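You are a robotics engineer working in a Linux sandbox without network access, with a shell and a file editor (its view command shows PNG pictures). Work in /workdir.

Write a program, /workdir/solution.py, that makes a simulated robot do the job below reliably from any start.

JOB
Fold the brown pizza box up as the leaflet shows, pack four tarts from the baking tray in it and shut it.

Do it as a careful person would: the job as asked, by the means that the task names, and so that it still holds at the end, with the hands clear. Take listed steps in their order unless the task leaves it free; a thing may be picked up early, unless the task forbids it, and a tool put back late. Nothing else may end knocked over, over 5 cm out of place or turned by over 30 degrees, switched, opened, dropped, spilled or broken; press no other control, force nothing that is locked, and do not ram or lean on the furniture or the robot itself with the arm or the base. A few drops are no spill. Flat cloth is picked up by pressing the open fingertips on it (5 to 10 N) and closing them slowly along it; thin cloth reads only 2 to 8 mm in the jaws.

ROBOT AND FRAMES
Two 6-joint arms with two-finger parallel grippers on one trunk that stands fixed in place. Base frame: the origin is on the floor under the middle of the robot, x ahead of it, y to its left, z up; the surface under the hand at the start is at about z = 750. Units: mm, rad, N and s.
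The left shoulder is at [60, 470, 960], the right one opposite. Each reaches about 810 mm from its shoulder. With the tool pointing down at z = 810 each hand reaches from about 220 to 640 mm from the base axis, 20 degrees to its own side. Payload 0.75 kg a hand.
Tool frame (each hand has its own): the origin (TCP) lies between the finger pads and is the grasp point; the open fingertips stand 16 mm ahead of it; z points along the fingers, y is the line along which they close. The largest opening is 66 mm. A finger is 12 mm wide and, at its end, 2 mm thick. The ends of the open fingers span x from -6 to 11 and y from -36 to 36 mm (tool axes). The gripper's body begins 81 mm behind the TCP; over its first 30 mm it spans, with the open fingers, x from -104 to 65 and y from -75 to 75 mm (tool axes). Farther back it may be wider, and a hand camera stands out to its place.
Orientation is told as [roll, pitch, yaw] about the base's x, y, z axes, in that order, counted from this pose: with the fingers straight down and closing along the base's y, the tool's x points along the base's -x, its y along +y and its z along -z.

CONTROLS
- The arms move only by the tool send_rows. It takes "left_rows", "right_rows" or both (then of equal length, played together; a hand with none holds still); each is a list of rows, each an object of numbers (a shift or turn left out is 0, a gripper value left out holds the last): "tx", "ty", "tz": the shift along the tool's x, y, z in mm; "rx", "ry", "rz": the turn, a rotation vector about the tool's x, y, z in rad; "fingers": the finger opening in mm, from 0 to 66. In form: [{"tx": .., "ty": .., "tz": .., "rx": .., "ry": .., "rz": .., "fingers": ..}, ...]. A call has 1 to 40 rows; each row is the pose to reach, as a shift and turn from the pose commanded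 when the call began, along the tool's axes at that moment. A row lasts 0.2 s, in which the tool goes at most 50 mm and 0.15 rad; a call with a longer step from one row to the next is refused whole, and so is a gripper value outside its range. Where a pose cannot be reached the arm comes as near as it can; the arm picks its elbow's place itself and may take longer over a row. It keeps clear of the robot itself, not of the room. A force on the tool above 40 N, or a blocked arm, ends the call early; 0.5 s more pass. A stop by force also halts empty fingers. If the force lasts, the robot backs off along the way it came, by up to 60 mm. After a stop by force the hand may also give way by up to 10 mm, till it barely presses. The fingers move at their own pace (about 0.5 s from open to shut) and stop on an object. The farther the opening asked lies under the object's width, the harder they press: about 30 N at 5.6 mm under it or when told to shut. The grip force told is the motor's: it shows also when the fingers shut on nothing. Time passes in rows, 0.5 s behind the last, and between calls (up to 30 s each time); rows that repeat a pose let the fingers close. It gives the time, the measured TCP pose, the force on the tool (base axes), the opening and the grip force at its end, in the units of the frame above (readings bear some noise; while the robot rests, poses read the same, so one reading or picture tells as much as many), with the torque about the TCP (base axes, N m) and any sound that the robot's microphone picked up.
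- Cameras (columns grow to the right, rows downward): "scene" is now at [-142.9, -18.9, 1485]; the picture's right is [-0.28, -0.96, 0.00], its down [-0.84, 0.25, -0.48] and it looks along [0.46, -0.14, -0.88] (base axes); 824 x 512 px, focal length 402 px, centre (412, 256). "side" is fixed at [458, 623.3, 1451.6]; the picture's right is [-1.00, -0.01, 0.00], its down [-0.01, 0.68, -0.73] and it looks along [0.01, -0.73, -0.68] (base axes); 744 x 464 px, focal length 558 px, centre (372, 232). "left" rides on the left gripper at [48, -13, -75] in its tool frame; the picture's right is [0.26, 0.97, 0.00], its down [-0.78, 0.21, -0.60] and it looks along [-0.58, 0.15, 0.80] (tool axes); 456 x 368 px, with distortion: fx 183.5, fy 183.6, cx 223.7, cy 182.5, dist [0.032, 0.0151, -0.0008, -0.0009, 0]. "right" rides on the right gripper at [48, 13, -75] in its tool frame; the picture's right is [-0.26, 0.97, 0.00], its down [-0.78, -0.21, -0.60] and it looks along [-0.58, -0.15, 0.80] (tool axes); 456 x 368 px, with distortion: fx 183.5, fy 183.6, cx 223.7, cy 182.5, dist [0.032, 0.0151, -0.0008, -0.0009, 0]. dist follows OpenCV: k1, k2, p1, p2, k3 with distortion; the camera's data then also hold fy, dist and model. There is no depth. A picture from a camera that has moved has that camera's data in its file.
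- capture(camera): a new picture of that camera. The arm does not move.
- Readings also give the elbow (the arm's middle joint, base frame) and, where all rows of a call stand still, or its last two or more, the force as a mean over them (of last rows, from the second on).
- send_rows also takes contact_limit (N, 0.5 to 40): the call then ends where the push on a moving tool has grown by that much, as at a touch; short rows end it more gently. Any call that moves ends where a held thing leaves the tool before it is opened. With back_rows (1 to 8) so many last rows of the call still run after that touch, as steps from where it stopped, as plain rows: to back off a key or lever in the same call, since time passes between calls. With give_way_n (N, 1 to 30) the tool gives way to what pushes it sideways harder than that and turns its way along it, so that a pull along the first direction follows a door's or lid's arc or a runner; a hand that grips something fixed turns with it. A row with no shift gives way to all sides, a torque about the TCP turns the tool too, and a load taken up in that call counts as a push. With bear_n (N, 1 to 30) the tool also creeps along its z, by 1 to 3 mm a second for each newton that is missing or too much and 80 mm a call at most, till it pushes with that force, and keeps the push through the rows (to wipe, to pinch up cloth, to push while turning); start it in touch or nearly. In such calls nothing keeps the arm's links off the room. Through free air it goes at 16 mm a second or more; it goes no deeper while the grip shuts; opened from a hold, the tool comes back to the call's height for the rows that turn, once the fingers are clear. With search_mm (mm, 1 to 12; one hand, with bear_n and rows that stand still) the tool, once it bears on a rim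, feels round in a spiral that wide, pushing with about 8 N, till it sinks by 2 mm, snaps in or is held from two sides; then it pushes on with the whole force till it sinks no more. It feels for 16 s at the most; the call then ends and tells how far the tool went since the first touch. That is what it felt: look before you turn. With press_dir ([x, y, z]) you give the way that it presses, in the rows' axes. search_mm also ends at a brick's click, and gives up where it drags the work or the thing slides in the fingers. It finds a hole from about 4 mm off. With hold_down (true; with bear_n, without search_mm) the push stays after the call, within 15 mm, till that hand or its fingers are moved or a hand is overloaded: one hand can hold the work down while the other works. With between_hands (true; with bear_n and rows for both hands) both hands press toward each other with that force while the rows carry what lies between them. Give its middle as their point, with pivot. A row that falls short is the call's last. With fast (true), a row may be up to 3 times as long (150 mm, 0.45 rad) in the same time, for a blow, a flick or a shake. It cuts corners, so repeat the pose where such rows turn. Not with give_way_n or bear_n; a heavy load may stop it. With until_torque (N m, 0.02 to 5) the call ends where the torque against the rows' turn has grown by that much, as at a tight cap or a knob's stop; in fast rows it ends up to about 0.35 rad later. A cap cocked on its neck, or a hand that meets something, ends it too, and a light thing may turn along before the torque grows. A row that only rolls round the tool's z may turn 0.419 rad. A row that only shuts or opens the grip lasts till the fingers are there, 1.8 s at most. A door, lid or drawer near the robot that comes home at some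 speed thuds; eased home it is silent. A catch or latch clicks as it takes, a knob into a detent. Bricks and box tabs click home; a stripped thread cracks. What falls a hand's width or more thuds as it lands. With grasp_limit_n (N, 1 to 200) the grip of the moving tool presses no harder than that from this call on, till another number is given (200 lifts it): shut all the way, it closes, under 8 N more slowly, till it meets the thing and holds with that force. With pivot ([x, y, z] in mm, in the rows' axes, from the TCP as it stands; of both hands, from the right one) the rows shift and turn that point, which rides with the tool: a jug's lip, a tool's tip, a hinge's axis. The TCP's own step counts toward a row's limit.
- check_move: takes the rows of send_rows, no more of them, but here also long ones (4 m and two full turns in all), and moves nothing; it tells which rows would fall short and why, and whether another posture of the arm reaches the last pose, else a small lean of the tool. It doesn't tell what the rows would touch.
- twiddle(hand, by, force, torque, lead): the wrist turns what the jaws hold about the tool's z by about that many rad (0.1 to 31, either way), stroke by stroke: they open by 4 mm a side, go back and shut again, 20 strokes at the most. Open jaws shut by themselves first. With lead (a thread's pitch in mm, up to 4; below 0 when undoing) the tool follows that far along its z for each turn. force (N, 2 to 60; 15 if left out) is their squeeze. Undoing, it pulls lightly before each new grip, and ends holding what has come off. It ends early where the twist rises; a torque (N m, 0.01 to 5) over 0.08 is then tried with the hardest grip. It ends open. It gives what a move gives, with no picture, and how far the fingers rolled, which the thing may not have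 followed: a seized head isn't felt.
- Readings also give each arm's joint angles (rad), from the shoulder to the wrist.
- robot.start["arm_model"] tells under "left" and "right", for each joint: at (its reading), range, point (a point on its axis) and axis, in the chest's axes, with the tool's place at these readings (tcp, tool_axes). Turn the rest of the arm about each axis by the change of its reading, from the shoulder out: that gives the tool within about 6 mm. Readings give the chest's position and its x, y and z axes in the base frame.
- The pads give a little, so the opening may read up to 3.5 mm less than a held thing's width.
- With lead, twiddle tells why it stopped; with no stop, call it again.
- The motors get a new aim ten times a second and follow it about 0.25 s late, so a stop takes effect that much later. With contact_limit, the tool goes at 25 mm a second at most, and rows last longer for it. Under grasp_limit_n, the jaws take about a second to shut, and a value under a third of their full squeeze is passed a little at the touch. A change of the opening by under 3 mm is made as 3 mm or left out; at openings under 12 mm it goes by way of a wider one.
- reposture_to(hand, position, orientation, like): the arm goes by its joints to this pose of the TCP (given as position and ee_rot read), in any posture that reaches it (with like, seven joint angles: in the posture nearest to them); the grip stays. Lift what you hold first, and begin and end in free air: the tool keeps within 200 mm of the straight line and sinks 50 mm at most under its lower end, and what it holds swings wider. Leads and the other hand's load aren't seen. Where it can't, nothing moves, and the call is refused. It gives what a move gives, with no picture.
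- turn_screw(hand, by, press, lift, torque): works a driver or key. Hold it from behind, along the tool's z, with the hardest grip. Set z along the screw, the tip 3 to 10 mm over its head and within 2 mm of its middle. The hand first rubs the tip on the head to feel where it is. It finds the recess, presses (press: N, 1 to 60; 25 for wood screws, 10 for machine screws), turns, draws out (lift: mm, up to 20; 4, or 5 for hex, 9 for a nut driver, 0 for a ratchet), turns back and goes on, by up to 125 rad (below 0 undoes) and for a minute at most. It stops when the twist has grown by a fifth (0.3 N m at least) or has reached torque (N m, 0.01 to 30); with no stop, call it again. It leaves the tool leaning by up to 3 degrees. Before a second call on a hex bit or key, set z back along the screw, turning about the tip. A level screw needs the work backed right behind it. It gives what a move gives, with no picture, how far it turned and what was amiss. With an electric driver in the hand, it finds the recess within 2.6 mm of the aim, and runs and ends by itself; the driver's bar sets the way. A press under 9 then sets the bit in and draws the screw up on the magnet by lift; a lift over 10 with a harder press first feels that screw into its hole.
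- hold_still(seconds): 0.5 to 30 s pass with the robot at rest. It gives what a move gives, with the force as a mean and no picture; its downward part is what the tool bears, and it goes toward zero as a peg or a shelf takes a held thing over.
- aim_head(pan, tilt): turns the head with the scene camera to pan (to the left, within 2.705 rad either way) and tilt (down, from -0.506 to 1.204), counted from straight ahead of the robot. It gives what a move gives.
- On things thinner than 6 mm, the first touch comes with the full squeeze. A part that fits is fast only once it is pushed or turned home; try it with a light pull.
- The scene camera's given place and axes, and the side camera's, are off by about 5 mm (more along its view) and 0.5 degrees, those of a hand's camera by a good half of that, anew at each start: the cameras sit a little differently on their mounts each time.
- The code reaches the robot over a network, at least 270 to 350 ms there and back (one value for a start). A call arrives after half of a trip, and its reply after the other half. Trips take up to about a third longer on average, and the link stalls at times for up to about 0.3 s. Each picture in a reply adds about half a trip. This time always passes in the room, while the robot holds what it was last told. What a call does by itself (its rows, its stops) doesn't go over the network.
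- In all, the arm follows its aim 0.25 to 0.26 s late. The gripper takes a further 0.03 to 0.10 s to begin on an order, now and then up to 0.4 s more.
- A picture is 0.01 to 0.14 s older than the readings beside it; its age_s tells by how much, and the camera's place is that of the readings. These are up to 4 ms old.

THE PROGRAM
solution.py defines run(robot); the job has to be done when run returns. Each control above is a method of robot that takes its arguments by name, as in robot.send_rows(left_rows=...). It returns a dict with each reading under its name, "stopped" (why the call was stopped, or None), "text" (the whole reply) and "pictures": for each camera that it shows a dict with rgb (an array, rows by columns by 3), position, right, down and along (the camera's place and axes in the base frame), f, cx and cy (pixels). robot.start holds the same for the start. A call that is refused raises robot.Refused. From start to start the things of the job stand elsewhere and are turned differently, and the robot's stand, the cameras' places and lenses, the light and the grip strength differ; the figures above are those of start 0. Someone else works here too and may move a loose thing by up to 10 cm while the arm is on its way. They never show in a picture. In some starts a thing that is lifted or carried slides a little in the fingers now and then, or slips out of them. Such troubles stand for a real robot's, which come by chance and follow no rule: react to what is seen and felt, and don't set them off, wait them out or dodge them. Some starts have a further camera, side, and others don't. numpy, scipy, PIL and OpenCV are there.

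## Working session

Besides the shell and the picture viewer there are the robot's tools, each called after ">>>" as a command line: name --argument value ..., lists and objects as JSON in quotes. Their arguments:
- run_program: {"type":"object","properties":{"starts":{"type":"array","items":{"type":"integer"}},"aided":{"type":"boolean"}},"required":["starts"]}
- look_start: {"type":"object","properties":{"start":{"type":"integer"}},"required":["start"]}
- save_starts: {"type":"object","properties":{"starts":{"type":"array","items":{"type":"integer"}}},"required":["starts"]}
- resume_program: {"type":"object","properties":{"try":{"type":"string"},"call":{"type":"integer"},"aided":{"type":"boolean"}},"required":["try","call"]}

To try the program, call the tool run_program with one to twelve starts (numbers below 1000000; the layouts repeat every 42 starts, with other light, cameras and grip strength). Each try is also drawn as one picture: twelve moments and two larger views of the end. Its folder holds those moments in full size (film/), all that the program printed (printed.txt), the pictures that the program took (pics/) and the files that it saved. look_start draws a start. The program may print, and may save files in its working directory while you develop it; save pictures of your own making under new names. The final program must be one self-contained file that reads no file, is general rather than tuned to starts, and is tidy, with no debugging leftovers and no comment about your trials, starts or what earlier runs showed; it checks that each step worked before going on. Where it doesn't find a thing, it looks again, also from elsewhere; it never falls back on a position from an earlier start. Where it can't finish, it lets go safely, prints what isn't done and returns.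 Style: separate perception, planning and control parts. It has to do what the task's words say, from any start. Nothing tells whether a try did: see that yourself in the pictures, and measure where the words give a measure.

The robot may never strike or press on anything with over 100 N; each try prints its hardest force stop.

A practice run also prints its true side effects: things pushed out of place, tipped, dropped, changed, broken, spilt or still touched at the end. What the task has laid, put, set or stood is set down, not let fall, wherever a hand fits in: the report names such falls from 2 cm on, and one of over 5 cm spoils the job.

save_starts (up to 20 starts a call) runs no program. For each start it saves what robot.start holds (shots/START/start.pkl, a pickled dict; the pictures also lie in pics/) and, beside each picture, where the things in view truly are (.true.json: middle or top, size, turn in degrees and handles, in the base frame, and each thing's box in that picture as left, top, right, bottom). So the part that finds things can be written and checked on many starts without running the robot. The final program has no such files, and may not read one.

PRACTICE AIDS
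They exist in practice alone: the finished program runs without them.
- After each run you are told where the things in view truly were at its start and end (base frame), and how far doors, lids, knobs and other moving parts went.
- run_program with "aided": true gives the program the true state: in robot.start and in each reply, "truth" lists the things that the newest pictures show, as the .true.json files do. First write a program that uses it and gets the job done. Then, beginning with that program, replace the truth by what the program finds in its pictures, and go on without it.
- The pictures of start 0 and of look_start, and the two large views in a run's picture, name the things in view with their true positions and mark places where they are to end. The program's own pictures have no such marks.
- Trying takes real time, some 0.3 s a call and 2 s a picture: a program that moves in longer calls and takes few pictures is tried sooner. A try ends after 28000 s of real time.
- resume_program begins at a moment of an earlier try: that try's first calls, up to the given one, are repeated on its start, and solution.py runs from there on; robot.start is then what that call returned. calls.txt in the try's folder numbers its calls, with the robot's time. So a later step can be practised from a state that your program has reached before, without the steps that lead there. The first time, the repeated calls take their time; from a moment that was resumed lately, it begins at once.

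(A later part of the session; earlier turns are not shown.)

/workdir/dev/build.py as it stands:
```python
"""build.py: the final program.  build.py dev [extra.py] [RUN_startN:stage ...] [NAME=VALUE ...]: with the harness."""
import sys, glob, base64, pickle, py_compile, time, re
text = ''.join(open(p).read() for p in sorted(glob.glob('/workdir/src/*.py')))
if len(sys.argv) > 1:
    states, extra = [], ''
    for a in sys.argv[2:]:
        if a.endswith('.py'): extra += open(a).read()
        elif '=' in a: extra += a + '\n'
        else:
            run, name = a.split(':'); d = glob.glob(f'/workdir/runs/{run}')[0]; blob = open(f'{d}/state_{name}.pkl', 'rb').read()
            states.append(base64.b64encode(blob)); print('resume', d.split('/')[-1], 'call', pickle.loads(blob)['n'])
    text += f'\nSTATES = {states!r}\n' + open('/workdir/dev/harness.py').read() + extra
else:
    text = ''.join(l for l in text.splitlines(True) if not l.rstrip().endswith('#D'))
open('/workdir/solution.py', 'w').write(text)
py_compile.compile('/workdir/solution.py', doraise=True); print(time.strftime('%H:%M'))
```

```bash
cd /workdir && python3 dev/build.py dev PEEK=False MAX_TROUBLES=10 && for s in 0 5 14; do timeout 500 python3 dev/dry.py $s 2>&1 | tail -5 & done; wait; python3 dev/build.py && awk 'length>120' solution.py | head; wc solution.py; python3 -m pyflakes solution.py 2>&1 | head
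```

```text
09:12
5 sim time 1160
0 sim time 1183
14 sim time 1139
09:12
 2095 11653 94748 solution.py
python3.13: No module named pyflakes
```

```bash
cd /workdir && python3 dev/build.py dev PEEK=False MAX_TROUBLES=10 && rm -rf /tmp/src_084 && cp -r src /tmp/src_084
```

```text
09:12
```

>>> run_program --starts '[56,98,85,87,90,91,93,95,97,101,105,111]' --aided true

```text
start 56: the program ran to its end; ended at 1906 s after 850 calls; force stops 1, the hardest at 42 N; side effects: none; picture: runs/084_start56/film.png
truly, at the start (base frame, mm): brown pizza box middle [409.0, -345.0, 751.0], turned -152.0 degrees; tart middle [371.0, -13.0, 764.0], turned 38.0 degrees; brown pizza box inside top [410.0, -347.0, 753.0], turned -152.0 degrees; tart middle [438.0, 39.0, 764.0], turned 88.0 degrees; tart middle [320.0, 54.0, 764.0], turned 138.0 degrees; tart middle [386.0, 105.0, 764.0], turned -172.0 degrees; baking tray middle [379.0, 46.0, 754.0], turned 38.0 degrees; brown pizza box left side middle [507.0, -294.0, 751.0], turned to 0.0 degrees (shut 90.0, open 0.0); brown pizza box back wall middle [463.0, -448.0, 751.0], turned to -0.0 degrees (shut 90.0, open 0.0); brown pizza box left back ear middle [560.0, -396.0, 751.0], turned to 0.0 degrees (shut 90.0, open 0.0); brown pizza box front wall middle [355.0, -243.0, 751.0], turned to -0.0 degrees (shut 90.0, open 0.0); brown pizza box right side middle [311.0, -397.0, 751.0], turned to 0.0 degrees (shut 90.0, open 0.0); brown pizza box left front ear middle [452.0, -190.0, 751.0], turned to -0.0 degrees (shut 90.0, open 0.0); brown pizza box right back ear middle [365.0, -499.0, 751.0], turned to 0.0 degrees (shut 90.0, open 0.0); brown pizza box wall top middle [343.0, -219.0, 751.0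], turned to -0.0 degrees (shut 90.0, open 0.0); brown pizza box lid middle [514.0, -546.0, 751.0], turned to 0.0 degrees (shut 90.0, open 0.0)
truly, at the end (base frame, mm): brown pizza box middle [370.0, -222.0, 751.0], turned 178.0 degrees; tart middle [338.0, -250.0, 763.0], turned 25.0 degrees; brown pizza box inside top [370.0, -224.0, 753.0], turned 178.0 degrees; tart middle [401.0, -249.0, 763.0], turned -153.0 degrees; tart middle [403.0, -188.0, 763.0], turned 62.0 degrees; tart middle [338.0, -188.0, 763.0], turned 161.0 degrees; red towel middle [366.0, 340.0, 771.0], its own corners [[396.0, 391.0, 751.0], [410.0, 277.0, 751.0], [364.0, 302.0, 787.0], [339.0, 446.0, 751.0]], 27% lying open; brown pizza box right back ear middle [308.0, -309.0, 775.0], turned to 89.4 degrees (shut 90.0, open 0.0); brown pizza box back wall middle [367.0, -315.0, 776.0], turned to 87.4 degrees (shut 90.0, open 0.0); brown pizza box left back ear middle [427.0, -313.0, 776.0], turned to 89.4 degrees (shut 90.0, open 0.0); brown pizza box lid middle [370.0, -229.0, 798.0], turned to 93.5 degrees (shut 90.0, open 0.0); brown pizza box right lid wing middle [287.0, -224.0, 779.0], turned to 87.9 degrees (shut 90.0, open 0.0); baking tray middle [379.0, 46.0, 754.0], turned 38.0 degrees
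truly, parts that move: brown pizza box left side turns from 90 (shut) to 0 (open) degrees: 0 at the start, 0 to 135.9 on the way, 89.4 at the end; brown pizza box back wall turns from 90 (shut) to 0 (open) degrees: -0 at the start, -0.3 to 90.5 on the way, 87.4 at the end; brown pizza box left back ear turns from 90 (shut) to 0 (open) degrees: 0 at the start, -2.2 to 146.1 on the way, 89.4 at the end; brown pizza box front wall turns from 90 (shut) to 0 (open) degrees: -0 at the start, -0.6 to 92.6 on the way, 89.4 at the end; brown pizza box right side turns from 90 (shut) to 0 (open) degrees: 0 at the start, 0 to 137.7 on the way, 90.1 at the end; brown pizza box left front ear turns from 90 (shut) to 0 (open) degrees: -0 at the start, -2.1 to 142.7 on the way, 89.6 at the end; brown pizza box right back ear turns from 90 (shut) to 0 (open) degrees: 0 at the start, -6.6 to 148.4 on the way, 89.4 at the end; brown pizza box wall top turns from 90 (shut) to 0 (open) degrees: -0 at the start, -0.1 to 95 on the way, 89.8 at the end

start 98: the program ran to its end; ended at 1536 s after 639 calls; force stops 1, the hardest at 43 N; side effects: none; picture: runs/084_start98/film.png
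truly, at the start (base frame, mm): brown pizza box middle [409.0, -345.0, 751.0], turned -152.0 degrees; tart middle [371.0, -13.0, 764.0], turned 38.0 degrees; brown pizza box inside top [410.0, -347.0, 753.0], turned -152.0 degrees; tart middle [438.0, 39.0, 764.0], turned 88.0 degrees; tart middle [320.0, 54.0, 764.0], turned 138.0 degrees; tart middle [386.0, 105.0, 764.0], turned -172.0 degrees; baking tray middle [379.0, 46.0, 754.0], turned 38.0 degrees; brown pizza box front wall middle [355.0, -243.0, 751.0], turned to -0.0 degrees (shut 90.0, open 0.0); brown pizza box wall top middle [343.0, -219.0, 751.0], turned to -0.0 degrees (shut 90.0, open 0.0); brown pizza box inner wall middle [330.0, -195.0, 751.0], turned to 0.0 degrees (shut 90.0, open 0.0); brown pizza box left side middle [507.0, -294.0, 751.0], turned to 0.0 degrees (shut 90.0, open 0.0); brown pizza box left front ear middle [452.0, -190.0, 751.0], turned to -0.0 degrees (shut 90.0, open 0.0); brown pizza box right side middle [311.0, -397.0, 751.0], turned to 0.0 degrees (shut 90.0, open 0.0); brown pizza box right front ear middle [257.0, -293.0, 751.0], turned to -0.0 degrees (shut 90.0, open 0.0); brown pizza box back wall middle [463.0, -448.0, 751.0], turned to -0.0 degrees (shut 90.0, open 0.0); red towel middle [366.0, 340.0, 771.0], its own corners [[396.0, 391.0, 751.0], [410.0, 277.0, 751.0], [364.0, 302.0, 787.0], [339.0, 446.0, 751.0]], 27% lying open
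truly, at the end (base frame, mm): brown pizza box middle [361.0, -217.0, 751.0], turned 178.0 degrees; tart middle [329.0, -244.0, 763.0], turned 25.0 degrees; brown pizza box inside top [361.0, -218.0, 753.0], turned 178.0 degrees; tart middle [390.0, -246.0, 763.0], turned -152.0 degrees; tart middle [397.0, -183.0, 763.0], turned 65.0 degrees; tart middle [334.0, -181.0, 763.0], turned 155.0 degrees; red towel middle [366.0, 340.0, 771.0], its own corners [[396.0, 391.0, 751.0], [410.0, 277.0, 751.0], [364.0, 302.0, 787.0], [339.0, 446.0, 751.0]], 27% lying open; brown pizza box right back ear middle [299.0, -303.0, 775.0], turned to 89.4 degrees (shut 90.0, open 0.0); brown pizza box back wall middle [358.0, -309.0, 776.0], turned to 87.4 degrees (shut 90.0, open 0.0); brown pizza box left back ear middle [418.0, -308.0, 776.0], turned to 89.4 degrees (shut 90.0, open 0.0); brown pizza box lid middle [361.0, -224.0, 797.0], turned to 93.9 degrees (shut 90.0, open 0.0); brown pizza box right lid wing middle [279.0, -218.0, 779.0], turned to 87.9 degrees (shut 90.0, open 0.0)
truly, parts that move: brown pizza box front wall turns from 90 (shut) to 0 (open) degrees: -0 at the start, -0.2 to 90.6 on the way, 89.4 at the end; brown pizza box wall top turns from 90 (shut) to 0 (open) degrees: -0 at the start, -0.1 to 95.1 on the way, 90.8 at the end; brown pizza box inner wall turns from 90 (shut) to 0 (open) degrees: 0 at the start, -0.1 to 155 on the way, 89 at the end; brown pizza box left side turns from 90 (shut) to 0 (open) degrees: 0 at the start, 0 to 138.3 on the way, 89.5 at the end; brown pizza box left front ear turns from 90 (shut) to 0 (open) degrees: -0 at the start, -5.5 to 151.2 on the way, 89.6 at the end; brown pizza box right side turns from 90 (shut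) to 0 (open) degrees: 0 at the start, 0 to 146.4 on the way, 90.3 at the end; brown pizza box right front ear turns from 90 (shut) to 0 (open) degrees: -0 at the start, -27.9 to 150 on the way, 89.6 at the end; brown pizza box back wall turns from 90 (shut) to 0 (open) degrees: -0 at the start, -0.4 to 90.5 on the way, 87.4 at the end

start 85: the program ran to its end; ended at 1554 s after 628 calls; force stops 0; side effects: none; picture: runs/084_start85/film.png
truly, at the start (base frame, mm): brown pizza box middle [333.0, -138.0, 751.0], turned 173.0 degrees; tart middle [493.0, 263.0, 764.0], turned 144.0 degrees; brown pizza box inside top [333.0, -140.0, 753.0], turned 173.0 degrees; tart middle [401.0, 188.0, 764.0], turned -6.0 degrees; tart middle [409.0, 271.0, 764.0], turned 94.0 degrees; tart middle [484.0, 179.0, 764.0], turned 44.0 degrees; brown pizza box front wall middle [348.0, -23.0, 751.0], turned to -0.0 degrees (shut 90.0, open 0.0); brown pizza box wall top middle [351.0, 4.0, 751.0], turned to -0.0 degrees (shut 90.0, open 0.0); brown pizza box inner wall middle [354.0, 31.0, 751.0], turned to 0.0 degrees (shut 90.0, open 0.0); brown pizza box left front ear middle [457.0, -35.0, 751.0], turned to -0.0 degrees (shut 90.0, open 0.0); brown pizza box left side middle [443.0, -152.0, 751.0], turned to 0.0 degrees (shut 90.0, open 0.0); brown pizza box right front ear middle [238.0, -8.0, 751.0], turned to -0.0 degrees (shut 90.0, open 0.0); brown pizza box right side middle [223.0, -124.0, 751.0], turned to 0.0 degrees (shut 90.0, open 0.0); brown pizza box back wall middle [318.0, -253.0, 751.0], turned to -0.0 degrees (shut 90.0, open 0.0); brown pizza box left back ear middle [428.0, -266.0, 751.0], turned to 0.0 degrees (shut 90.0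, open 0.0); brown pizza box right back ear middle [209.0, -238.0, 751.0], turned to 0.0 degrees (shut 90.0, open 0.0)
truly, at the end (base frame, mm): brown pizza box middle [352.0, -195.0, 751.0], turned 178.0 degrees; tart middle [324.0, -215.0, 763.0], turned -34.0 degrees; brown pizza box inside top [352.0, -197.0, 753.0], turned 178.0 degrees; tart middle [378.0, -224.0, 763.0], turned 101.0 degrees; tart middle [387.0, -155.0, 763.0], turned 57.0 degrees; tart middle [323.0, -153.0, 763.0], turned 103.0 degrees; red towel middle [316.0, 540.0, 771.0], its own corners [[346.0, 591.0, 751.0], [360.0, 477.0, 751.0], [314.0, 502.0, 787.0], [289.0, 646.0, 751.0]], 27% lying open; baking tray middle [447.0, 225.0, 754.0], turned -6.0 degrees; brown pizza box right back ear middle [289.0, -281.0, 775.0], turned to 89.4 degrees (shut 90.0, open 0.0); brown pizza box back wall middle [349.0, -288.0, 776.0], turned to 87.4 degrees (shut 90.0, open 0.0); brown pizza box left back ear middle [409.0, -286.0, 776.0], turned to 89.4 degrees (shut 90.0, open 0.0)
truly, parts that move: brown pizza box front wall turns from 90 (shut) to 0 (open) degrees: -0 at the start, -0.2 to 90.6 on the way, 89.4 at the end; brown pizza box wall top turns from 90 (shut) to 0 (open) degrees: -0 at the start, -0.1 to 95.1 on the way, 91.9 at the end; brown pizza box inner wall turns from 90 (shut) to 0 (open) degrees: 0 at the start, -0.1 to 153.8 on the way, 87.8 at the end; brown pizza box left front ear turns from 90 (shut) to 0 (open) degrees: -0 at the start, -10.8 to 150.8 on the way, 89.6 at the end; brown pizza box left side turns from 90 (shut) to 0 (open) degrees: 0 at the start, 0 to 141.3 on the way, 89.5 at the end; brown pizza box right front ear turns from 90 (shut) to 0 (open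) degrees: -0 at the start, -43.2 to 148.7 on the way, 89.6 at the end; brown pizza box right side turns from 90 (shut) to 0 (open) degrees: 0 at the start, 0 to 150.5 on the way, 90 at the end; brown pizza box back wall turns from 90 (shut) to 0 (open) degrees: -0 at the start, -3.1 to 90.5 on the way, 87.4 at the end

start 87: the program ran to its end; ended at 1647 s after 700 calls; force stops 0; side effects: none; picture: runs/084_start87/film.png
truly, at the start (base frame, mm): brown pizza box middle [511.0, -267.0, 751.0], turned 166.0 degrees; tart middle [624.0, 110.0, 764.0], turned -25.0 degrees; brown pizza box inside top [510.0, -269.0, 753.0], turned 166.0 degrees; tart middle [555.0, 159.0, 764.0], turned -125.0 degrees; tart middle [506.0, 90.0, 764.0], turned -75.0 degrees; tart middle [575.0, 41.0, 764.0], turned 25.0 degrees; brown pizza box right side middle [404.0, -240.0, 751.0], turned to 0.0 degrees (shut 90.0, open 0.0); brown pizza box right front ear middle [433.0, -126.0, 751.0], turned to -0.0 degrees (shut 90.0, open 0.0); brown pizza box right back ear middle [375.0, -351.0, 751.0], turned to 0.0 degrees (shut 90.0, open 0.0); baking tray middle [565.0, 100.0, 754.0], turned -125.0 degrees; brown pizza box front wall middle [540.0, -155.0, 751.0], turned to -0.0 degrees (shut 90.0, open 0.0); brown pizza box back wall middle [482.0, -380.0, 751.0], turned to -0.0 degrees (shut 90.0, open 0.0); brown pizza box wall top middle [546.0, -129.0, 751.0], turned to -0.0 degrees (shut 90.0, open 0.0); brown pizza box inner wall middle [553.0, -103.0, 751.0], turned to 0.0 degrees (shut 90.0, open 0.0); brown pizza box right lid wing middle [356.0, -465.0, 751.0], turned to 0.0 degrees (shut 90.0, open 0.0); brown pizza box left side middle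 [618.0, -295.0, 751.0], turned to 0.0 degrees (shut 90.0, open 0.0)
truly, at the end (base frame, mm): brown pizza box middle [361.0, -187.0, 751.0], turned 178.0 degrees; tart middle [328.0, -211.0, 763.0], turned -102.0 degrees; brown pizza box inside top [361.0, -189.0, 753.0], turned 178.0 degrees; tart middle [387.0, -212.0, 763.0], turned 81.0 degrees; tart middle [393.0, -148.0, 763.0], turned -161.0 degrees; tart middle [332.0, -144.0, 763.0], turned -58.0 degrees; red towel middle [416.0, 440.0, 771.0], its own corners [[446.0, 491.0, 751.0], [460.0, 377.0, 751.0], [414.0, 402.0, 787.0], [389.0, 546.0, 751.0]], 27% lying open; brown pizza box right back ear middle [299.0, -273.0, 776.0], turned to 89.4 degrees (shut 90.0, open 0.0); brown pizza box back wall middle [358.0, -279.0, 776.0], turned to 87.4 degrees (shut 90.0, open 0.0); brown pizza box left back ear middle [418.0, -277.0, 776.0], turned to 89.4 degrees (shut 90.0, open 0.0)
truly, parts that move: brown pizza box right side turns from 90 (shut) to 0 (open) degrees: 0 at the start, 0 to 142.2 on the way, 89.5 at the end; brown pizza box right front ear turns from 90 (shut) to 0 (open) degrees: -0 at the start, -17.2 to 149.6 on the way, 89.6 at the end; brown pizza box right back ear turns from 90 (shut) to 0 (open) degrees: 0 at the start, -17.1 to 148.4 on the way, 89.4 at the end; brown pizza box front wall turns from 90 (shut) to 0 (open) degrees: -0 at the start, -0.2 to 90.6 on the way, 89.4 at the end; brown pizza box back wall turns from 90 (shut) to 0 (open) degrees: -0 at the start, -2.8 to 90.5 on the way, 87.4 at the end; brown pizza box wall top turns from 90 (shut) to 0 (open) degrees: -0 at the start, -0.3 to 95.1 on the way, 91.5 at the end; brown pizza box inner wall turns from 90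 (shut) to 0 (open) degrees: 0 at the start, 0 to 155.5 on the way, 88.1 at the end; brown pizza box right lid wing turns from 90 (shut) to 0 (open) degrees: 0 at the start, -1 to 149 on the way, 87.8 at the end

start 90: the program ran to its end; ended at 1416 s after 574 calls; force stops 0; side effects: none; picture: runs/084_start90/film.png
truly, at the start (base frame, mm): brown pizza box middle [366.0, -313.0, 751.0], turned 168.0 degrees; tart middle [309.0, 50.0, 764.0], turned -118.0 degrees; brown pizza box inside top [366.0, -314.0, 753.0], turned 168.0 degrees; tart middle [396.0, -31.0, 764.0], turned 92.0 degrees; tart middle [393.0, 53.0, 764.0], turned 142.0 degrees; tart middle [312.0, -34.0, 764.0], turned -168.0 degrees; baking tray middle [352.0, 10.0, 754.0], turned 92.0 degrees; brown pizza box inner wall middle [400.0, -146.0, 751.0], turned to 0.0 degrees (shut 90.0, open 0.0); brown pizza box wall top middle [395.0, -172.0, 751.0], turned to -0.0 degrees (shut 90.0, open 0.0); brown pizza box right front ear middle [281.0, -175.0, 751.0], turned to -0.0 degrees (shut 90.0, open 0.0); brown pizza box front wall middle [389.0, -199.0, 751.0], turned to -0.0 degrees (shut 90.0, open 0.0); brown pizza box right side middle [258.0, -290.0, 751.0], turned to 0.0 degrees (shut 90.0, open 0.0); brown pizza box left front ear middle [498.0, -220.0, 751.0], turned to -0.0 degrees (shut 90.0, open 0.0); red towel middle [366.0, 340.0, 771.0], its own corners [[396.0, 391.0, 751.0], [410.0, 277.0, 751.0], [364.0, 302.0, 787.0], [339.0, 446.0, 751.0]], 27% lying open; brown pizza box left side middle [474.0, -335.0, 751.0], turned to 0.0 degrees (shut 90.0, open 0.0); brown pizza box back wall middle [343.0, -426.0, 751.0], turned to -0.0 degrees (shut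 90.0, open 0.0)
truly, at the end (base frame, mm): brown pizza box middle [353.0, -242.0, 751.0], turned 176.0 degrees; tart middle [320.0, -265.0, 763.0], turned 174.0 degrees; brown pizza box inside top [353.0, -244.0, 753.0], turned 176.0 degrees; tart middle [381.0, -267.0, 763.0], turned 171.0 degrees; tart middle [386.0, -206.0, 763.0], turned -141.0 degrees; tart middle [325.0, -204.0, 763.0], turned 110.0 degrees; red towel middle [366.0, 340.0, 771.0], its own corners [[396.0, 391.0, 751.0], [410.0, 277.0, 751.0], [364.0, 302.0, 787.0], [339.0, 446.0, 751.0]], 27% lying open; brown pizza box right back ear middle [288.0, -327.0, 776.0], turned to 89.4 degrees (shut 90.0, open 0.0); brown pizza box back wall middle [347.0, -335.0, 776.0], turned to 87.5 degrees (shut 90.0, open 0.0); brown pizza box left back ear middle [407.0, -334.0, 776.0], turned to 89.4 degrees (shut 90.0, open 0.0); brown pizza box lid middle [353.0, -249.0, 796.0], turned to 94.6 degrees (shut 90.0, open 0.0); brown pizza box right lid wing middle [270.0, -242.0, 777.0], turned to 87.8 degrees (shut 90.0, open 0.0); brown pizza box right side middle [267.0, -237.0, 776.0], turned to 89.7 degrees (shut 90.0, open 0.0)
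truly, parts that move: brown pizza box inner wall turns from 90 (shut) to 0 (open) degrees: 0 at the start, 0 to 149.6 on the way, 89.2 at the end; brown pizza box wall top turns from 90 (shut) to 0 (open) degrees: -0 at the start, -0.1 to 95.1 on the way, 91.3 at the end; brown pizza box right front ear turns from 90 (shut) to 0 (open) degrees: -0 at the start, -27.9 to 148.5 on the way, 89.6 at the end; brown pizza box front wall turns from 90 (shut) to 0 (open) degrees: -0 at the start, -0.3 to 90.6 on the way, 89.5 at the end; brown pizza box right side turns from 90 (shut) to 0 (open) degrees: 0 at the start, 0 to 146.8 on the way, 89.7 at the end; brown pizza box left front ear turns from 90 (shut) to 0 (open) degrees: -0 at the start, -7.2 to 148.8 on the way, 89.6 at the end; brown pizza box left side turns from 90 (shut) to 0 (open) degrees: 0 at the start, 0 to 139.6 on the way, 89.6 at the end; brown pizza box back wall turns from 90 (shut) to 0 (open) degrees: -0 at the start, -0.2 to 90.5 on the way, 87.5 at the end

start 91: the program ran to its end; ended at 1621 s after 658 calls; force stops 0; side effects: none; picture: runs/084_start91/film.png
truly, at the start (base frame, mm): brown pizza box middle [450.0, -149.0, 751.0], turned 143.0 degrees; tart middle [453.0, 93.0, 764.0], turned -78.0 degrees; brown pizza box inside top [449.0, -151.0, 753.0], turned 143.0 degrees; tart middle [450.0, 177.0, 764.0], turned -178.0 degrees; tart middle [366.0, 173.0, 764.0], turned -128.0 degrees; tart middle [369.0, 89.0, 764.0], turned -28.0 degrees; brown pizza box right side middle [361.0, -83.0, 751.0], turned to 0.0 degrees (shut 90.0, open 0.0); brown pizza box right back ear middle [293.0, -176.0, 751.0], turned to 0.0 degrees (shut 90.0, open 0.0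); baking tray middle [409.0, 133.0, 754.0], turned -178.0 degrees; brown pizza box back wall middle [381.0, -242.0, 751.0], turned to -0.0 degrees (shut 90.0, open 0.0); brown pizza box right front ear middle [432.0, 11.0, 751.0], turned to -0.0 degrees (shut 90.0, open 0.0); brown pizza box front wall middle [519.0, -57.0, 751.0], turned to -0.0 degrees (shut 90.0, open 0.0); brown pizza box right lid wing middle [233.0, -274.0, 751.0], turned to 0.0 degrees (shut 90.0, open 0.0); brown pizza box wall top middle [536.0, -35.0, 751.0], turned to -0.0 degrees (shut 90.0, open 0.0); brown pizza box lid middle [315.0, -331.0, 751.0], turned to -0.0 degrees (shut 90.0, open 0.0); red towel middle [416.0, 440.0, 771.0], its own corners [[446.0, 491.0, 751.0], [460.0, 377.0, 751.0], [414.0, 402.0, 787.0], [389.0, 546.0, 751.0]], 27% lying open
truly, at the end (base frame, mm): brown pizza box middle [358.0, -210.0, 751.0], turned 178.0 degrees; tart middle [329.0, -232.0, 763.0], turned -47.0 degrees; brown pizza box inside top [358.0, -211.0, 753.0], turned 178.0 degrees; tart middle [386.0, -236.0, 763.0], turned -12.0 degrees; tart middle [396.0, -173.0, 763.0], turned -151.0 degrees; tart middle [332.0, -169.0, 763.0], turned 150.0 degrees; red towel middle [416.0, 440.0, 771.0], its own corners [[446.0, 491.0, 751.0], [460.0, 377.0, 751.0], [414.0, 402.0, 787.0], [389.0, 546.0, 751.0]], 27% lying open; baking tray middle [409.0, 133.0, 754.0], turned -178.0 degrees; brown pizza box right back ear middle [296.0, -296.0, 775.0], turned to 89.4 degrees (shut 90.0, open 0.0); brown pizza box back wall middle [355.0, -302.0, 776.0], turned to 87.5 degrees (shut 90.0, open 0.0); brown pizza box left back ear middle [415.0, -300.0, 776.0], turned to 89.4 degrees (shut 90.0, open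 0.0)
truly, parts that move: brown pizza box right side turns from 90 (shut) to 0 (open) degrees: 0 at the start, 0 to 147.3 on the way, 90.1 at the end; brown pizza box right back ear turns from 90 (shut) to 0 (open) degrees: 0 at the start, -29.4 to 146.4 on the way, 89.4 at the end; brown pizza box back wall turns from 90 (shut) to 0 (open) degrees: -0 at the start, -4.2 to 90.5 on the way, 87.5 at the end; brown pizza box right front ear turns from 90 (shut) to 0 (open) degrees: -0 at the start, -29.4 to 148 on the way, 89.6 at the end; brown pizza box front wall turns from 90 (shut) to 0 (open) degrees: -0 at the start, -0.3 to 92.1 on the way, 89.4 at the end; brown pizza box right lid wing turns from 90 (shut) to 0 (open) degrees: 0 at the start, -0.6 to 150.2 on the way, 87.9 at the end; brown pizza box wall top turns from 90 (shut) to 0 (open) degrees: -0 at the start, -0 to 95.1 on the way, 91.7 at the end; brown pizza box lid turns from 90 (shut) to 0 (open) degrees: -0 at the start, -1.5 to 94.6 on the way, 94.6 at the end

start 93: the program ran to its end; ended at 1668 s after 670 calls; force stops 0; side effects: none; picture: runs/084_start93/film.png
truly, at the start (base frame, mm): brown pizza box middle [323.0, -152.0, 751.0], turned -171.0 degrees; tart middle [384.0, 175.0, 764.0], turned 116.0 degrees; brown pizza box inside top [323.0, -153.0, 753.0], turned -171.0 degrees; tart middle [407.0, 94.0, 764.0], turned 16.0 degrees; tart middle [465.0, 198.0, 764.0], turned 166.0 degrees; tart middle [488.0, 118.0, 764.0], turned 66.0 degrees; baking tray middle [436.0, 146.0, 754.0], turned 16.0 degrees; brown pizza box front wall middle [304.0, -37.0, 751.0], turned to -0.0 degrees (shut 90.0, open 0.0); brown pizza box left side middle [432.0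, -134.0, 751.0], turned to 0.0 degrees (shut 90.0, open 0.0); brown pizza box wall top middle [299.0, -10.0, 751.0], turned to -0.0 degrees (shut 90.0, open 0.0); brown pizza box left front ear middle [413.0, -18.0, 751.0], turned to -0.0 degrees (shut 90.0, open 0.0); brown pizza box inner wall middle [295.0, 16.0, 751.0], turned to 0.0 degrees (shut 90.0, open 0.0); brown pizza box right side middle [213.0, -170.0, 751.0], turned to 0.0 degrees (shut 90.0, open 0.0); brown pizza box right front ear middle [194.0, -54.0, 751.0], turned to -0.0 degrees (shut 90.0, open 0.0); brown pizza box back wall middle [341.0, -266.0, 751.0], turned to -0.0 degrees (shut 90.0, open 0.0); brown pizza box left back ear middle [450.0, -247.0, 751.0], turned to 0.0 degrees (shut 90.0, open 0.0)
truly, at the end (base frame, mm): brown pizza box middle [355.0, -196.0, 751.0], turned 180.0 degrees; tart middle [326.0, -220.0, 763.0], turned -4.0 degrees; brown pizza box inside top [355.0, -197.0, 753.0], turned 180.0 degrees; tart middle [382.0, -222.0, 763.0], turned -173.0 degrees; tart middle [388.0, -158.0, 763.0], turned 3.0 degrees; tart middle [325.0, -157.0, 763.0], turned 133.0 degrees; red towel middle [316.0, 490.0, 771.0], its own corners [[346.0, 541.0, 751.0], [360.0, 427.0, 751.0], [314.0, 452.0, 787.0], [289.0, 596.0, 751.0]], 27% lying open; square bowl middle [657.0, 359.0, 921.0], turned -101.0 degrees; baking tray middle [437.0, 146.0, 754.0], turned 16.0 degrees; brown pizza box right back ear middle [295.0, -284.0, 775.0], turned to 89.4 degrees (shut 90.0, open 0.0); brown pizza box back wall middle [354.0, -288.0, 776.0], turned to 87.5 degrees (shut 90.0, open 0.0); square bowl middle [704.0, 480.0, 922.0], turned -119.0 degrees; brown pizza box left back ear middle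 [414.0, -285.0, 776.0], turned to 89.4 degrees (shut 90.0, open 0.0)
truly, parts that move: brown pizza box front wall turns from 90 (shut) to 0 (open) degrees: -0 at the start, -0.2 to 90.6 on the way, 89.4 at the end; brown pizza box left side turns from 90 (shut) to 0 (open) degrees: 0 at the start, 0 to 135.1 on the way, 89.5 at the end; brown pizza box wall top turns from 90 (shut) to 0 (open) degrees: -0 at the start, -0 to 95.1 on the way, 91.5 at the end; brown pizza box left front ear turns from 90 (shut) to 0 (open) degrees: -0 at the start, -1.6 to 148.7 on the way, 89.6 at the end; brown pizza box inner wall turns from 90 (shut) to 0 (open) degrees: 0 at the start, 0 to 155 on the way, 88.2 at the end; brown pizza box right side turns from 90 (shut) to 0 (open) degrees: 0 at the start, 0 to 147.1 on the way, 89.9 at the end; brown pizza box right front ear turns from 90 (shut) to 0 (open) degrees: -0 at the start, -29.4 to 148.7 on the way, 89.6 at the end; brown pizza box back wall turns from 90 (shut) to 0 (open) degrees: -0 at the start, -3.5 to 90.5 on the way, 87.5 at the end

start 95: the program ran to its end; ended at 2828 s after 1262 calls; force stops 1, the hardest at 44 N; side effects: none; picture: runs/084_start95/film.png
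truly, at the start (base frame, mm): brown pizza box middle [421.0, -241.0, 751.0], turned 148.0 degrees; tart middle [582.0, 196.0, 764.0], turned 14.0 degrees; brown pizza box inside top [420.0, -243.0, 753.0], turned 148.0 degrees; tart middle [498.0, 189.0, 764.0], turned -86.0 degrees; tart middle [504.0, 106.0, 764.0], turned -36.0 degrees; tart middle [588.0, 112.0, 764.0], turned 64.0 degrees; brown pizza box right side middle [328.0, -182.0, 751.0], turned to 0.0 degrees (shut 90.0, open 0.0); brown pizza box right front ear middle [391.0, -83.0, 751.0], turned to 0.0 degrees (shut 90.0, open 0.0); brown pizza box front wall middle [483.0, -143.0, 751.0], turned to -0.0 degrees (shut 90.0, open 0.0); brown pizza box right back ear middle [266.0, -279.0, 751.0], turned to 0.0 degrees (shut 90.0, open 0.0); brown pizza box wall top middle [498.0, -120.0, 751.0], turned to -0.0 degrees (shut 90.0, open 0.0); brown pizza box inner wall middle [513.0, -98.0, 751.0], turned to -0.0 degrees (shut 90.0, open 0.0); brown pizza box back wall middle [359.0, -339.0, 751.0], turned to -0.0 degrees (shut 90.0, open 0.0); baking tray middle [543.0, 151.0, 754.0], turned -86.0 degrees; brown pizza box left side middle [515.0, -301.0, 751.0], turned to -0.0 degrees (shut 90.0, open 0.0); brown pizza box left front ear middle [578.0, -201.0, 751.0], turned to -0.0 degrees (shut 90.0, open 0.0)
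truly, at the end (base frame, mm): brown pizza box middle [360.0, -184.0, 751.0], turned 177.0 degrees; tart middle [334.0, -206.0, 763.0], turned -64.0 degrees; brown pizza box inside top [359.0, -186.0, 753.0], turned 177.0 degrees; tart middle [384.0, -214.0, 763.0], turned 121.0 degrees; tart middle [395.0, -149.0, 763.0], turned -122.0 degrees; tart middle [333.0, -146.0, 763.0], turned -25.0 degrees; red towel middle [416.0, 440.0, 771.0], its own corners [[446.0, 491.0, 751.0], [460.0, 377.0, 751.0], [414.0, 402.0, 787.0], [389.0, 546.0, 751.0]], 27% lying open; brown pizza box right back ear middle [296.0, -270.0, 776.0], turned to 89.5 degrees (shut 90.0, open 0.0); brown pizza box back wall middle [355.0, -276.0, 776.0], turned to 88.3 degrees (shut 90.0, open 0.0); brown pizza box left back ear middle [415.0, -275.0, 776.0], turned to 89.5 degrees (shut 90.0, open 0.0); baking tray middle [544.0, 151.0, 754.0], turned -85.0 degrees
truly, parts that move: brown pizza box right side turns from 90 (shut) to 0 (open) degrees: 0 at the start, 0 to 139.8 on the way, 89.5 at the end; brown pizza box right front ear turns from 90 (shut) to 0 (open) degrees: 0 at the start, -11.1 to 142.1 on the way, 89.6 at the end; brown pizza box front wall turns from 90 (shut) to 0 (open) degrees: -0 at the start, -0.3 to 92.9 on the way, 89.4 at the end; brown pizza box right back ear turns from 90 (shut) to 0 (open) degrees: 0 at the start, -11.1 to 148.9 on the way, 89.5 at the end; brown pizza box wall top turns from 90 (shut) to 0 (open) degrees: -0 at the start, -0.9 to 95.1 on the way, 90.5 at the end; brown pizza box inner wall turns from 90 (shut) to 0 (open) degrees: -0 at the start, -0.1 to 145.7 on the way, 89.2 at the end; brown pizza box back wall turns from 90 (shut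) to 0 (open) degrees: -0 at the start, -3.3 to 90.5 on the way, 88.3 at the end; brown pizza box left side turns from 90 (shut) to 0 (open) degrees: -0 at the start, -0 to 138.2 on the way, 89.5 at the end

start 97: the program ran to its end; ended at 1568 s after 670 calls; force stops 1, the hardest at 40 N; side effects: none; picture: runs/084_start97/film.png
truly, at the start (base frame, mm): brown pizza box middle [357.0, -168.0, 751.0], turned 160.0 degrees; tart middle [405.0, 185.0, 764.0], turned -109.0 degrees; brown pizza box inside top [357.0, -169.0, 753.0], turned 160.0 degrees; tart middle [484.0, 158.0, 764.0], turned -9.0 degrees; tart middle [378.0, 106.0, 764.0], turned -59.0 degrees; tart middle [457.0, 79.0, 764.0], turned 41.0 degrees; baking tray middle [431.0, 132.0, 754.0], turned -109.0 degrees; brown pizza box right front ear middle [294.0, -19.0, 751.0], turned to -0.0 degrees (shut 90.0, open 0.0); brown pizza box right side middle [253.0, -129.0, 751.0], turned to 0.0 degrees (shut 90.0, open 0.0); brown pizza box front wall middle [397.0, -59.0, 751.0], turned to -0.0 degrees (shut 90.0, open 0.0); brown pizza box wall top middle [407.0, -33.0, 751.0], turned to -0.0 degrees (shut 90.0, open 0.0); brown pizza box inner wall middle [416.0, -8.0, 751.0], turned to -0.0 degrees (shut 90.0, open 0.0); red towel middle [316.0, 490.0, 771.0], its own corners [[346.0, 541.0, 751.0], [360.0, 427.0, 751.0], [314.0, 452.0, 787.0], [289.0, 596.0, 751.0]], 27% lying open; brown pizza box right back ear middle [214.0, -238.0, 751.0], turned to 0.0 degrees (shut 90.0, open 0.0); square bowl middle [743.0, 257.0, 921.0], turned -92.0 degrees; brown pizza box back wall middle [317.0, -276.0, 751.0], turned to -0.0 degrees (shut 90.0, open 0.0)
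truly, at the end (base frame, mm): brown pizza box middle [339.0, -193.0, 751.0], turned -179.0 degrees; tart middle [311.0, -213.0, 763.0], turned -76.0 degrees; brown pizza box inside top [339.0, -194.0, 753.0], turned -179.0 degrees; tart middle [366.0, -219.0, 763.0], turned 110.0 degrees; tart middle [367.0, -154.0, 763.0], turned -133.0 degrees; red towel middle [316.0, 490.0, 771.0], its own corners [[346.0, 541.0, 751.0], [360.0, 427.0, 751.0], [314.0, 452.0, 787.0], [289.0, 596.0, 751.0]], 27% lying open; brown pizza box back wall middle [339.0, -285.0, 776.0], turned to 87.5 degrees (shut 90.0, open 0.0); baking tray middle [431.0, 132.0, 754.0], turned -109.0 degrees; brown pizza box left back ear middle [399.0, -281.0, 776.0], turned to 89.4 degrees (shut 90.0, open 0.0)
truly, parts that move: brown pizza box right front ear turns from 90 (shut) to 0 (open) degrees: -0 at the start, -12.3 to 149.3 on the way, 89.6 at the end; brown pizza box right side turns from 90 (shut) to 0 (open) degrees: 0 at the start, 0 to 140.4 on the way, 89.9 at the end; brown pizza box front wall turns from 90 (shut) to 0 (open) degrees: -0 at the start, -0.2 to 92.8 on the way, 89.4 at the end; brown pizza box wall top turns from 90 (shut) to 0 (open) degrees: -0 at the start, -0.1 to 95.1 on the way, 90.8 at the end; brown pizza box inner wall turns from 90 (shut) to 0 (open) degrees: -0 at the start, -0.1 to 153.6 on the way, 89.2 at the end; brown pizza box right back ear turns from 90 (shut) to 0 (open) degrees: 0 at the start, -12.2 to 148.9 on the way, 89.4 at the end; brown pizza box back wall turns from 90 (shut) to 0 (open) degrees: -0 at the start, -3.7 to 90.7 on the way, 87.5 at the end; brown pizza box left front ear turns from 90 (shut) to 0 (open) degrees: -0 at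 the start, -1.9 to 139.9 on the way, 89.6 at the end

start 101: the program ran to its end; ended at 1664 s after 663 calls; force stops 1, the hardest at 40 N; side effects: none; picture: runs/084_start101/film.png
truly, at the start (base frame, mm): brown pizza box middle [392.0, -259.0, 751.0], turned -171.0 degrees; tart middle [473.0, 104.0, 764.0], turned 180.0 degrees; brown pizza box inside top [392.0, -261.0, 753.0], turned -171.0 degrees; tart middle [473.0, 20.0, 764.0], turned -80.0 degrees; tart middle [389.0, 105.0, 764.0], turned -130.0 degrees; tart middle [389.0, 21.0, 764.0], turned -30.0 degrees; brown pizza box right side middle [283.0, -277.0, 751.0], turned to 0.0 degrees (shut 90.0, open 0.0); brown pizza box back wall middle [411.0, -373.0, 751.0], turned to -0.0 degrees (shut 90.0, open 0.0); brown pizza box front wall middle [374.0, -145.0, 751.0], turned to -0.0 degrees (shut 90.0, open 0.0); brown pizza box right back ear middle [302.0, -390.0, 751.0], turned to 0.0 degrees (shut 90.0, open 0.0); brown pizza box left side middle [501.0, -241.0, 751.0], turned to 0.0 degrees (shut 90.0, open 0.0); brown pizza box right front ear middle [264.0, -161.0, 751.0], turned to -0.0 degrees (shut 90.0, open 0.0); brown pizza box wall top middle [369.0, -118.0, 751.0], turned to -0.0 degrees (shut 90.0, open 0.0); brown pizza box left back ear middle [520.0, -355.0, 751.0], turned to 0.0 degrees (shut 90.0, open 0.0); brown pizza box inner wall middle [365.0, -91.0, 751.0], turned to 0.0 degrees (shut 90.0, open 0.0); brown pizza box left front ear middle [482.0, -125.0, 751.0], turned to -0.0 degrees (shut 90.0, open 0.0)
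truly, at the end (base frame, mm): brown pizza box middle [357.0, -197.0, 751.0], turned 179.0 degrees; tart middle [325.0, -226.0, 763.0], turned -41.0 degrees; brown pizza box inside top [357.0, -199.0, 753.0], turned 179.0 degrees; tart middle [391.0, -228.0, 763.0], turned -9.0 degrees; tart middle [388.0, -165.0, 763.0], turned -147.0 degrees; tart middle [325.0, -164.0, 763.0], turned 156.0 degrees; red towel middle [416.0, 340.0, 771.0], its own corners [[446.0, 391.0, 751.0], [460.0, 277.0, 751.0], [414.0, 302.0, 787.0], [389.0, 446.0, 751.0]], 27% lying open; brown pizza box right back ear middle [296.0, -285.0, 775.0], turned to 89.4 degrees (shut 90.0, open 0.0); brown pizza box back wall middle [356.0, -290.0, 776.0], turned to 87.5 degrees (shut 90.0, open 0.0); brown pizza box left back ear middle [416.0, -287.0, 776.0], turned to 89.4 degrees (shut 90.0, open 0.0)
truly, parts that move: brown pizza box right side turns from 90 (shut) to 0 (open) degrees: 0 at the start, 0 to 144.9 on the way, 89.9 at the end; brown pizza box back wall turns from 90 (shut) to 0 (open) degrees: -0 at the start, -1.6 to 90.5 on the way, 87.5 at the end; brown pizza box front wall turns from 90 (shut) to 0 (open) degrees: -0 at the start, -0.4 to 90.6 on the way, 89.4 at the end; brown pizza box right back ear turns from 90 (shut) to 0 (open) degrees: 0 at the start, -24.1 to 149.6 on the way, 89.4 at the end; brown pizza box left side turns from 90 (shut) to 0 (open) degrees: 0 at the start, 0 to 137.8 on the way, 89.5 at the end; brown pizza box right front ear turns from 90 (shut) to 0 (open) degrees: -0 at the start, -24.2 to 150.3 on the way, 89.6 at the end; brown pizza box wall top turns from 90 (shut) to 0 (open) degrees: -0 at the start, -0 to 95.1 on the way, 92.2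 at the end; brown pizza box left back ear turns from 90 (shut) to 0 (open) degrees: 0 at the start, -4.9 to 150 on the way, 89.4 at the end

start 105: the program ran to its end; ended at 1587 s after 647 calls; force stops 0; side effects: none; picture: runs/084_start105/film.png
truly, at the start (base frame, mm): brown pizza box middle [302.0, -155.0, 751.0], turned -169.0 degrees; tart middle [372.0, 148.0, 764.0], turned -24.0 degrees; brown pizza box inside top [303.0, -156.0, 753.0], turned -169.0 degrees; tart middle [456.0, 157.0, 764.0], turned -74.0 degrees; tart middle [363.0, 231.0, 764.0], turned -124.0 degrees; tart middle [447.0, 240.0, 764.0], turned -174.0 degrees; square bowl middle [710.0, 330.0, 921.0], turned -90.0 degrees; baking tray middle [409.0, 194.0, 754.0], turned -174.0 degrees; brown pizza box front wall middle [281.0, -41.0, 751.0], turned to -0.0 degrees (shut 90.0, open 0.0); brown pizza box wall top middle [276.0, -14.0, 751.0], turned to -0.0 degrees (shut 90.0, open 0.0); red towel middle [316.0, 540.0, 771.0], its own corners [[346.0, 591.0, 751.0], [360.0, 477.0, 751.0], [314.0, 502.0, 787.0], [289.0, 646.0, 751.0]], 27% lying open; brown pizza box inner wall middle [271.0, 13.0, 751.0], turned to 0.0 degrees (shut 90.0, open 0.0); brown pizza box right front ear middle [172.0, -60.0, 751.0], turned to -0.0 degrees (shut 90.0, open 0.0); brown pizza box right side middle [194.0, -175.0, 751.0], turned to 0.0 degrees (shut 90.0, open 0.0); square bowl middle [732.0, 458.0, 922.0], turned -108.0 degrees; brown pizza box left front ear middle [389.0, -19.0, 751.0], turned to -0.0 degrees (shut 90.0, open 0.0)
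truly, at the end (base frame, mm): brown pizza box middle [351.0, -201.0, 751.0], turned -180.0 degrees; tart middle [321.0, -228.0, 763.0], turned -44.0 degrees; brown pizza box inside top [351.0, -203.0, 753.0], turned -180.0 degrees; tart middle [377.0, -225.0, 763.0], turned -11.0 degrees; tart middle [381.0, -166.0, 763.0], turned -151.0 degrees; tart middle [323.0, -161.0, 763.0], turned 150.0 degrees; red towel middle [316.0, 540.0, 771.0], its own corners [[346.0, 591.0, 751.0], [360.0, 477.0, 751.0], [314.0, 502.0, 787.0], [289.0, 646.0, 751.0]], 27% lying open; baking tray middle [409.0, 194.0, 754.0], turned -174.0 degrees; brown pizza box right back ear middle [292.0, -290.0, 776.0], turned to 89.4 degrees (shut 90.0, open 0.0); brown pizza box back wall middle [352.0, -294.0, 776.0], turned to 87.5 degrees (shut 90.0, open 0.0); brown pizza box left back ear middle [411.0, -289.0, 776.0], turned to 89.4 degrees (shut 90.0, open 0.0); square bowl middle [710.0, 330.0, 921.0], turned -90.0 degrees; square bowl middle [732.0, 458.0, 922.0], turned -108.0 degrees
truly, parts that move: brown pizza box front wall turns from 90 (shut) to 0 (open) degrees: -0 at the start, -0.5 to 90.6 on the way, 89.5 at the end; brown pizza box wall top turns from 90 (shut) to 0 (open) degrees: -0 at the start, -1.3 to 95.1 on the way, 91.7 at the end; brown pizza box inner wall turns from 90 (shut) to 0 (open) degrees: 0 at the start, -0.3 to 147.6 on the way, 88.8 at the end; brown pizza box right front ear turns from 90 (shut) to 0 (open) degrees: -0 at the start, -0.7 to 150.7 on the way, 89.6 at the end; brown pizza box right side turns from 90 (shut) to 0 (open) degrees: 0 at the start, 0 to 136.8 on the way, 89.6 at the end; brown pizza box left front ear turns from 90 (shut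) to 0 (open) degrees: -0 at the start, -5.1 to 146.6 on the way, 89.6 at the end; brown pizza box left side turns from 90 (shut) to 0 (open) degrees: 0 at the start, 0 to 138.1 on the way, 89.6 at the end; brown pizza box back wall turns from 90 (shut) to 0 (open) degrees: -0 at the start, -3 to 90.5 on the way, 87.5 at the end

start 111: the program ran to its end; ended at 1629 s after 669 calls; force stops 0; side effects: none; picture: runs/084_start111/film.png
truly, at the start (base frame, mm): brown pizza box middle [396.0, -201.0, 751.0], turned 161.0 degrees; tart middle [385.0, 120.0, 764.0], turned -67.0 degrees; brown pizza box inside top [395.0, -203.0, 753.0], turned 161.0 degrees; tart middle [436.0, 187.0, 764.0], turned -167.0 degrees; tart middle [503.0, 136.0, 764.0], turned 143.0 degrees; tart middle [452.0, 69.0, 764.0], turned -117.0 degrees; brown pizza box right side middle [292.0, -165.0, 751.0], turned to 0.0 degrees (shut 90.0, open 0.0); brown pizza box right front ear middle [330.0, -54.0, 751.0], turned to -0.0 degrees (shut 90.0, open 0.0); brown pizza box front wall middle [434.0, -92.0, 751.0], turned to -0.0 degrees (shut 90.0, open 0.0); brown pizza box wall top middle [443.0, -66.0, 751.0], turned to -0.0 degrees (shut 90.0, open 0.0); brown pizza box inner wall middle [452.0, -41.0, 751.0], turned to 0.0 degrees (shut 90.0, open 0.0); brown pizza box right back ear middle [254.0, -274.0, 751.0], turned to 0.0 degrees (shut 90.0, open 0.0); brown pizza box back wall middle [358.0, -311.0, 751.0], turned to -0.0 degrees (shut 90.0, open 0.0); brown pizza box left side middle [501.0, -238.0, 751.0], turned to 0.0 degrees (shut 90.0, open 0.0); brown pizza box left front ear middle [539.0, -127.0, 751.0], turned to -0.0 degrees (shut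 90.0, open 0.0); baking tray middle [444.0, 128.0, 754.0], turned 143.0 degrees
truly, at the end (base frame, mm): brown pizza box middle [360.0, -204.0, 751.0], turned 179.0 degrees; tart middle [331.0, -227.0, 763.0], turned -140.0 degrees; brown pizza box inside top [360.0, -206.0, 753.0], turned 179.0 degrees; tart middle [386.0, -229.0, 763.0], turned 1.0 degrees; tart middle [394.0, -165.0, 763.0], turned 117.0 degrees; tart middle [331.0, -167.0, 763.0], turned 165.0 degrees; red towel middle [366.0, 440.0, 771.0], its own corners [[396.0, 491.0, 751.0], [410.0, 377.0, 751.0], [364.0, 402.0, 787.0], [339.0, 546.0, 751.0]], 27% lying open; brown pizza box right back ear middle [299.0, -291.0, 776.0], turned to 89.4 degrees (shut 90.0, open 0.0); brown pizza box back wall middle [359.0, -297.0, 776.0], turned to 87.5 degrees (shut 90.0, open 0.0); baking tray middle [444.0, 128.0, 754.0], turned 143.0 degrees; brown pizza box left back ear middle [419.0, -294.0, 776.0], turned to 89.4 degrees (shut 90.0, open 0.0)
truly, parts that move: brown pizza box right side turns from 90 (shut) to 0 (open) degrees: 0 at the start, 0 to 138.1 on the way, 89.9 at the end; brown pizza box right front ear turns from 90 (shut) to 0 (open) degrees: -0 at the start, -7.4 to 150.3 on the way, 89.6 at the end; brown pizza box front wall turns from 90 (shut) to 0 (open) degrees: -0 at the start, -0.6 to 90.6 on the way, 89.4 at the end; brown pizza box wall top turns from 90 (shut) to 0 (open) degrees: -0 at the start, -0 to 95.1 on the way, 91.2 at the end; brown pizza box inner wall turns from 90 (shut) to 0 (open) degrees: 0 at the start, 0 to 154.8 on the way, 88.8 at the end; brown pizza box right back ear turns from 90 (shut) to 0 (open) degrees: 0 at the start, -7.4 to 150.7 on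 the way, 89.4 at the end; brown pizza box back wall turns from 90 (shut) to 0 (open) degrees: -0 at the start, -3 to 90.5 on the way, 87.5 at the end; brown pizza box left side turns from 90 (shut) to 0 (open) degrees: 0 at the start, 0 to 140.3 on the way, 89.5 at the end
```

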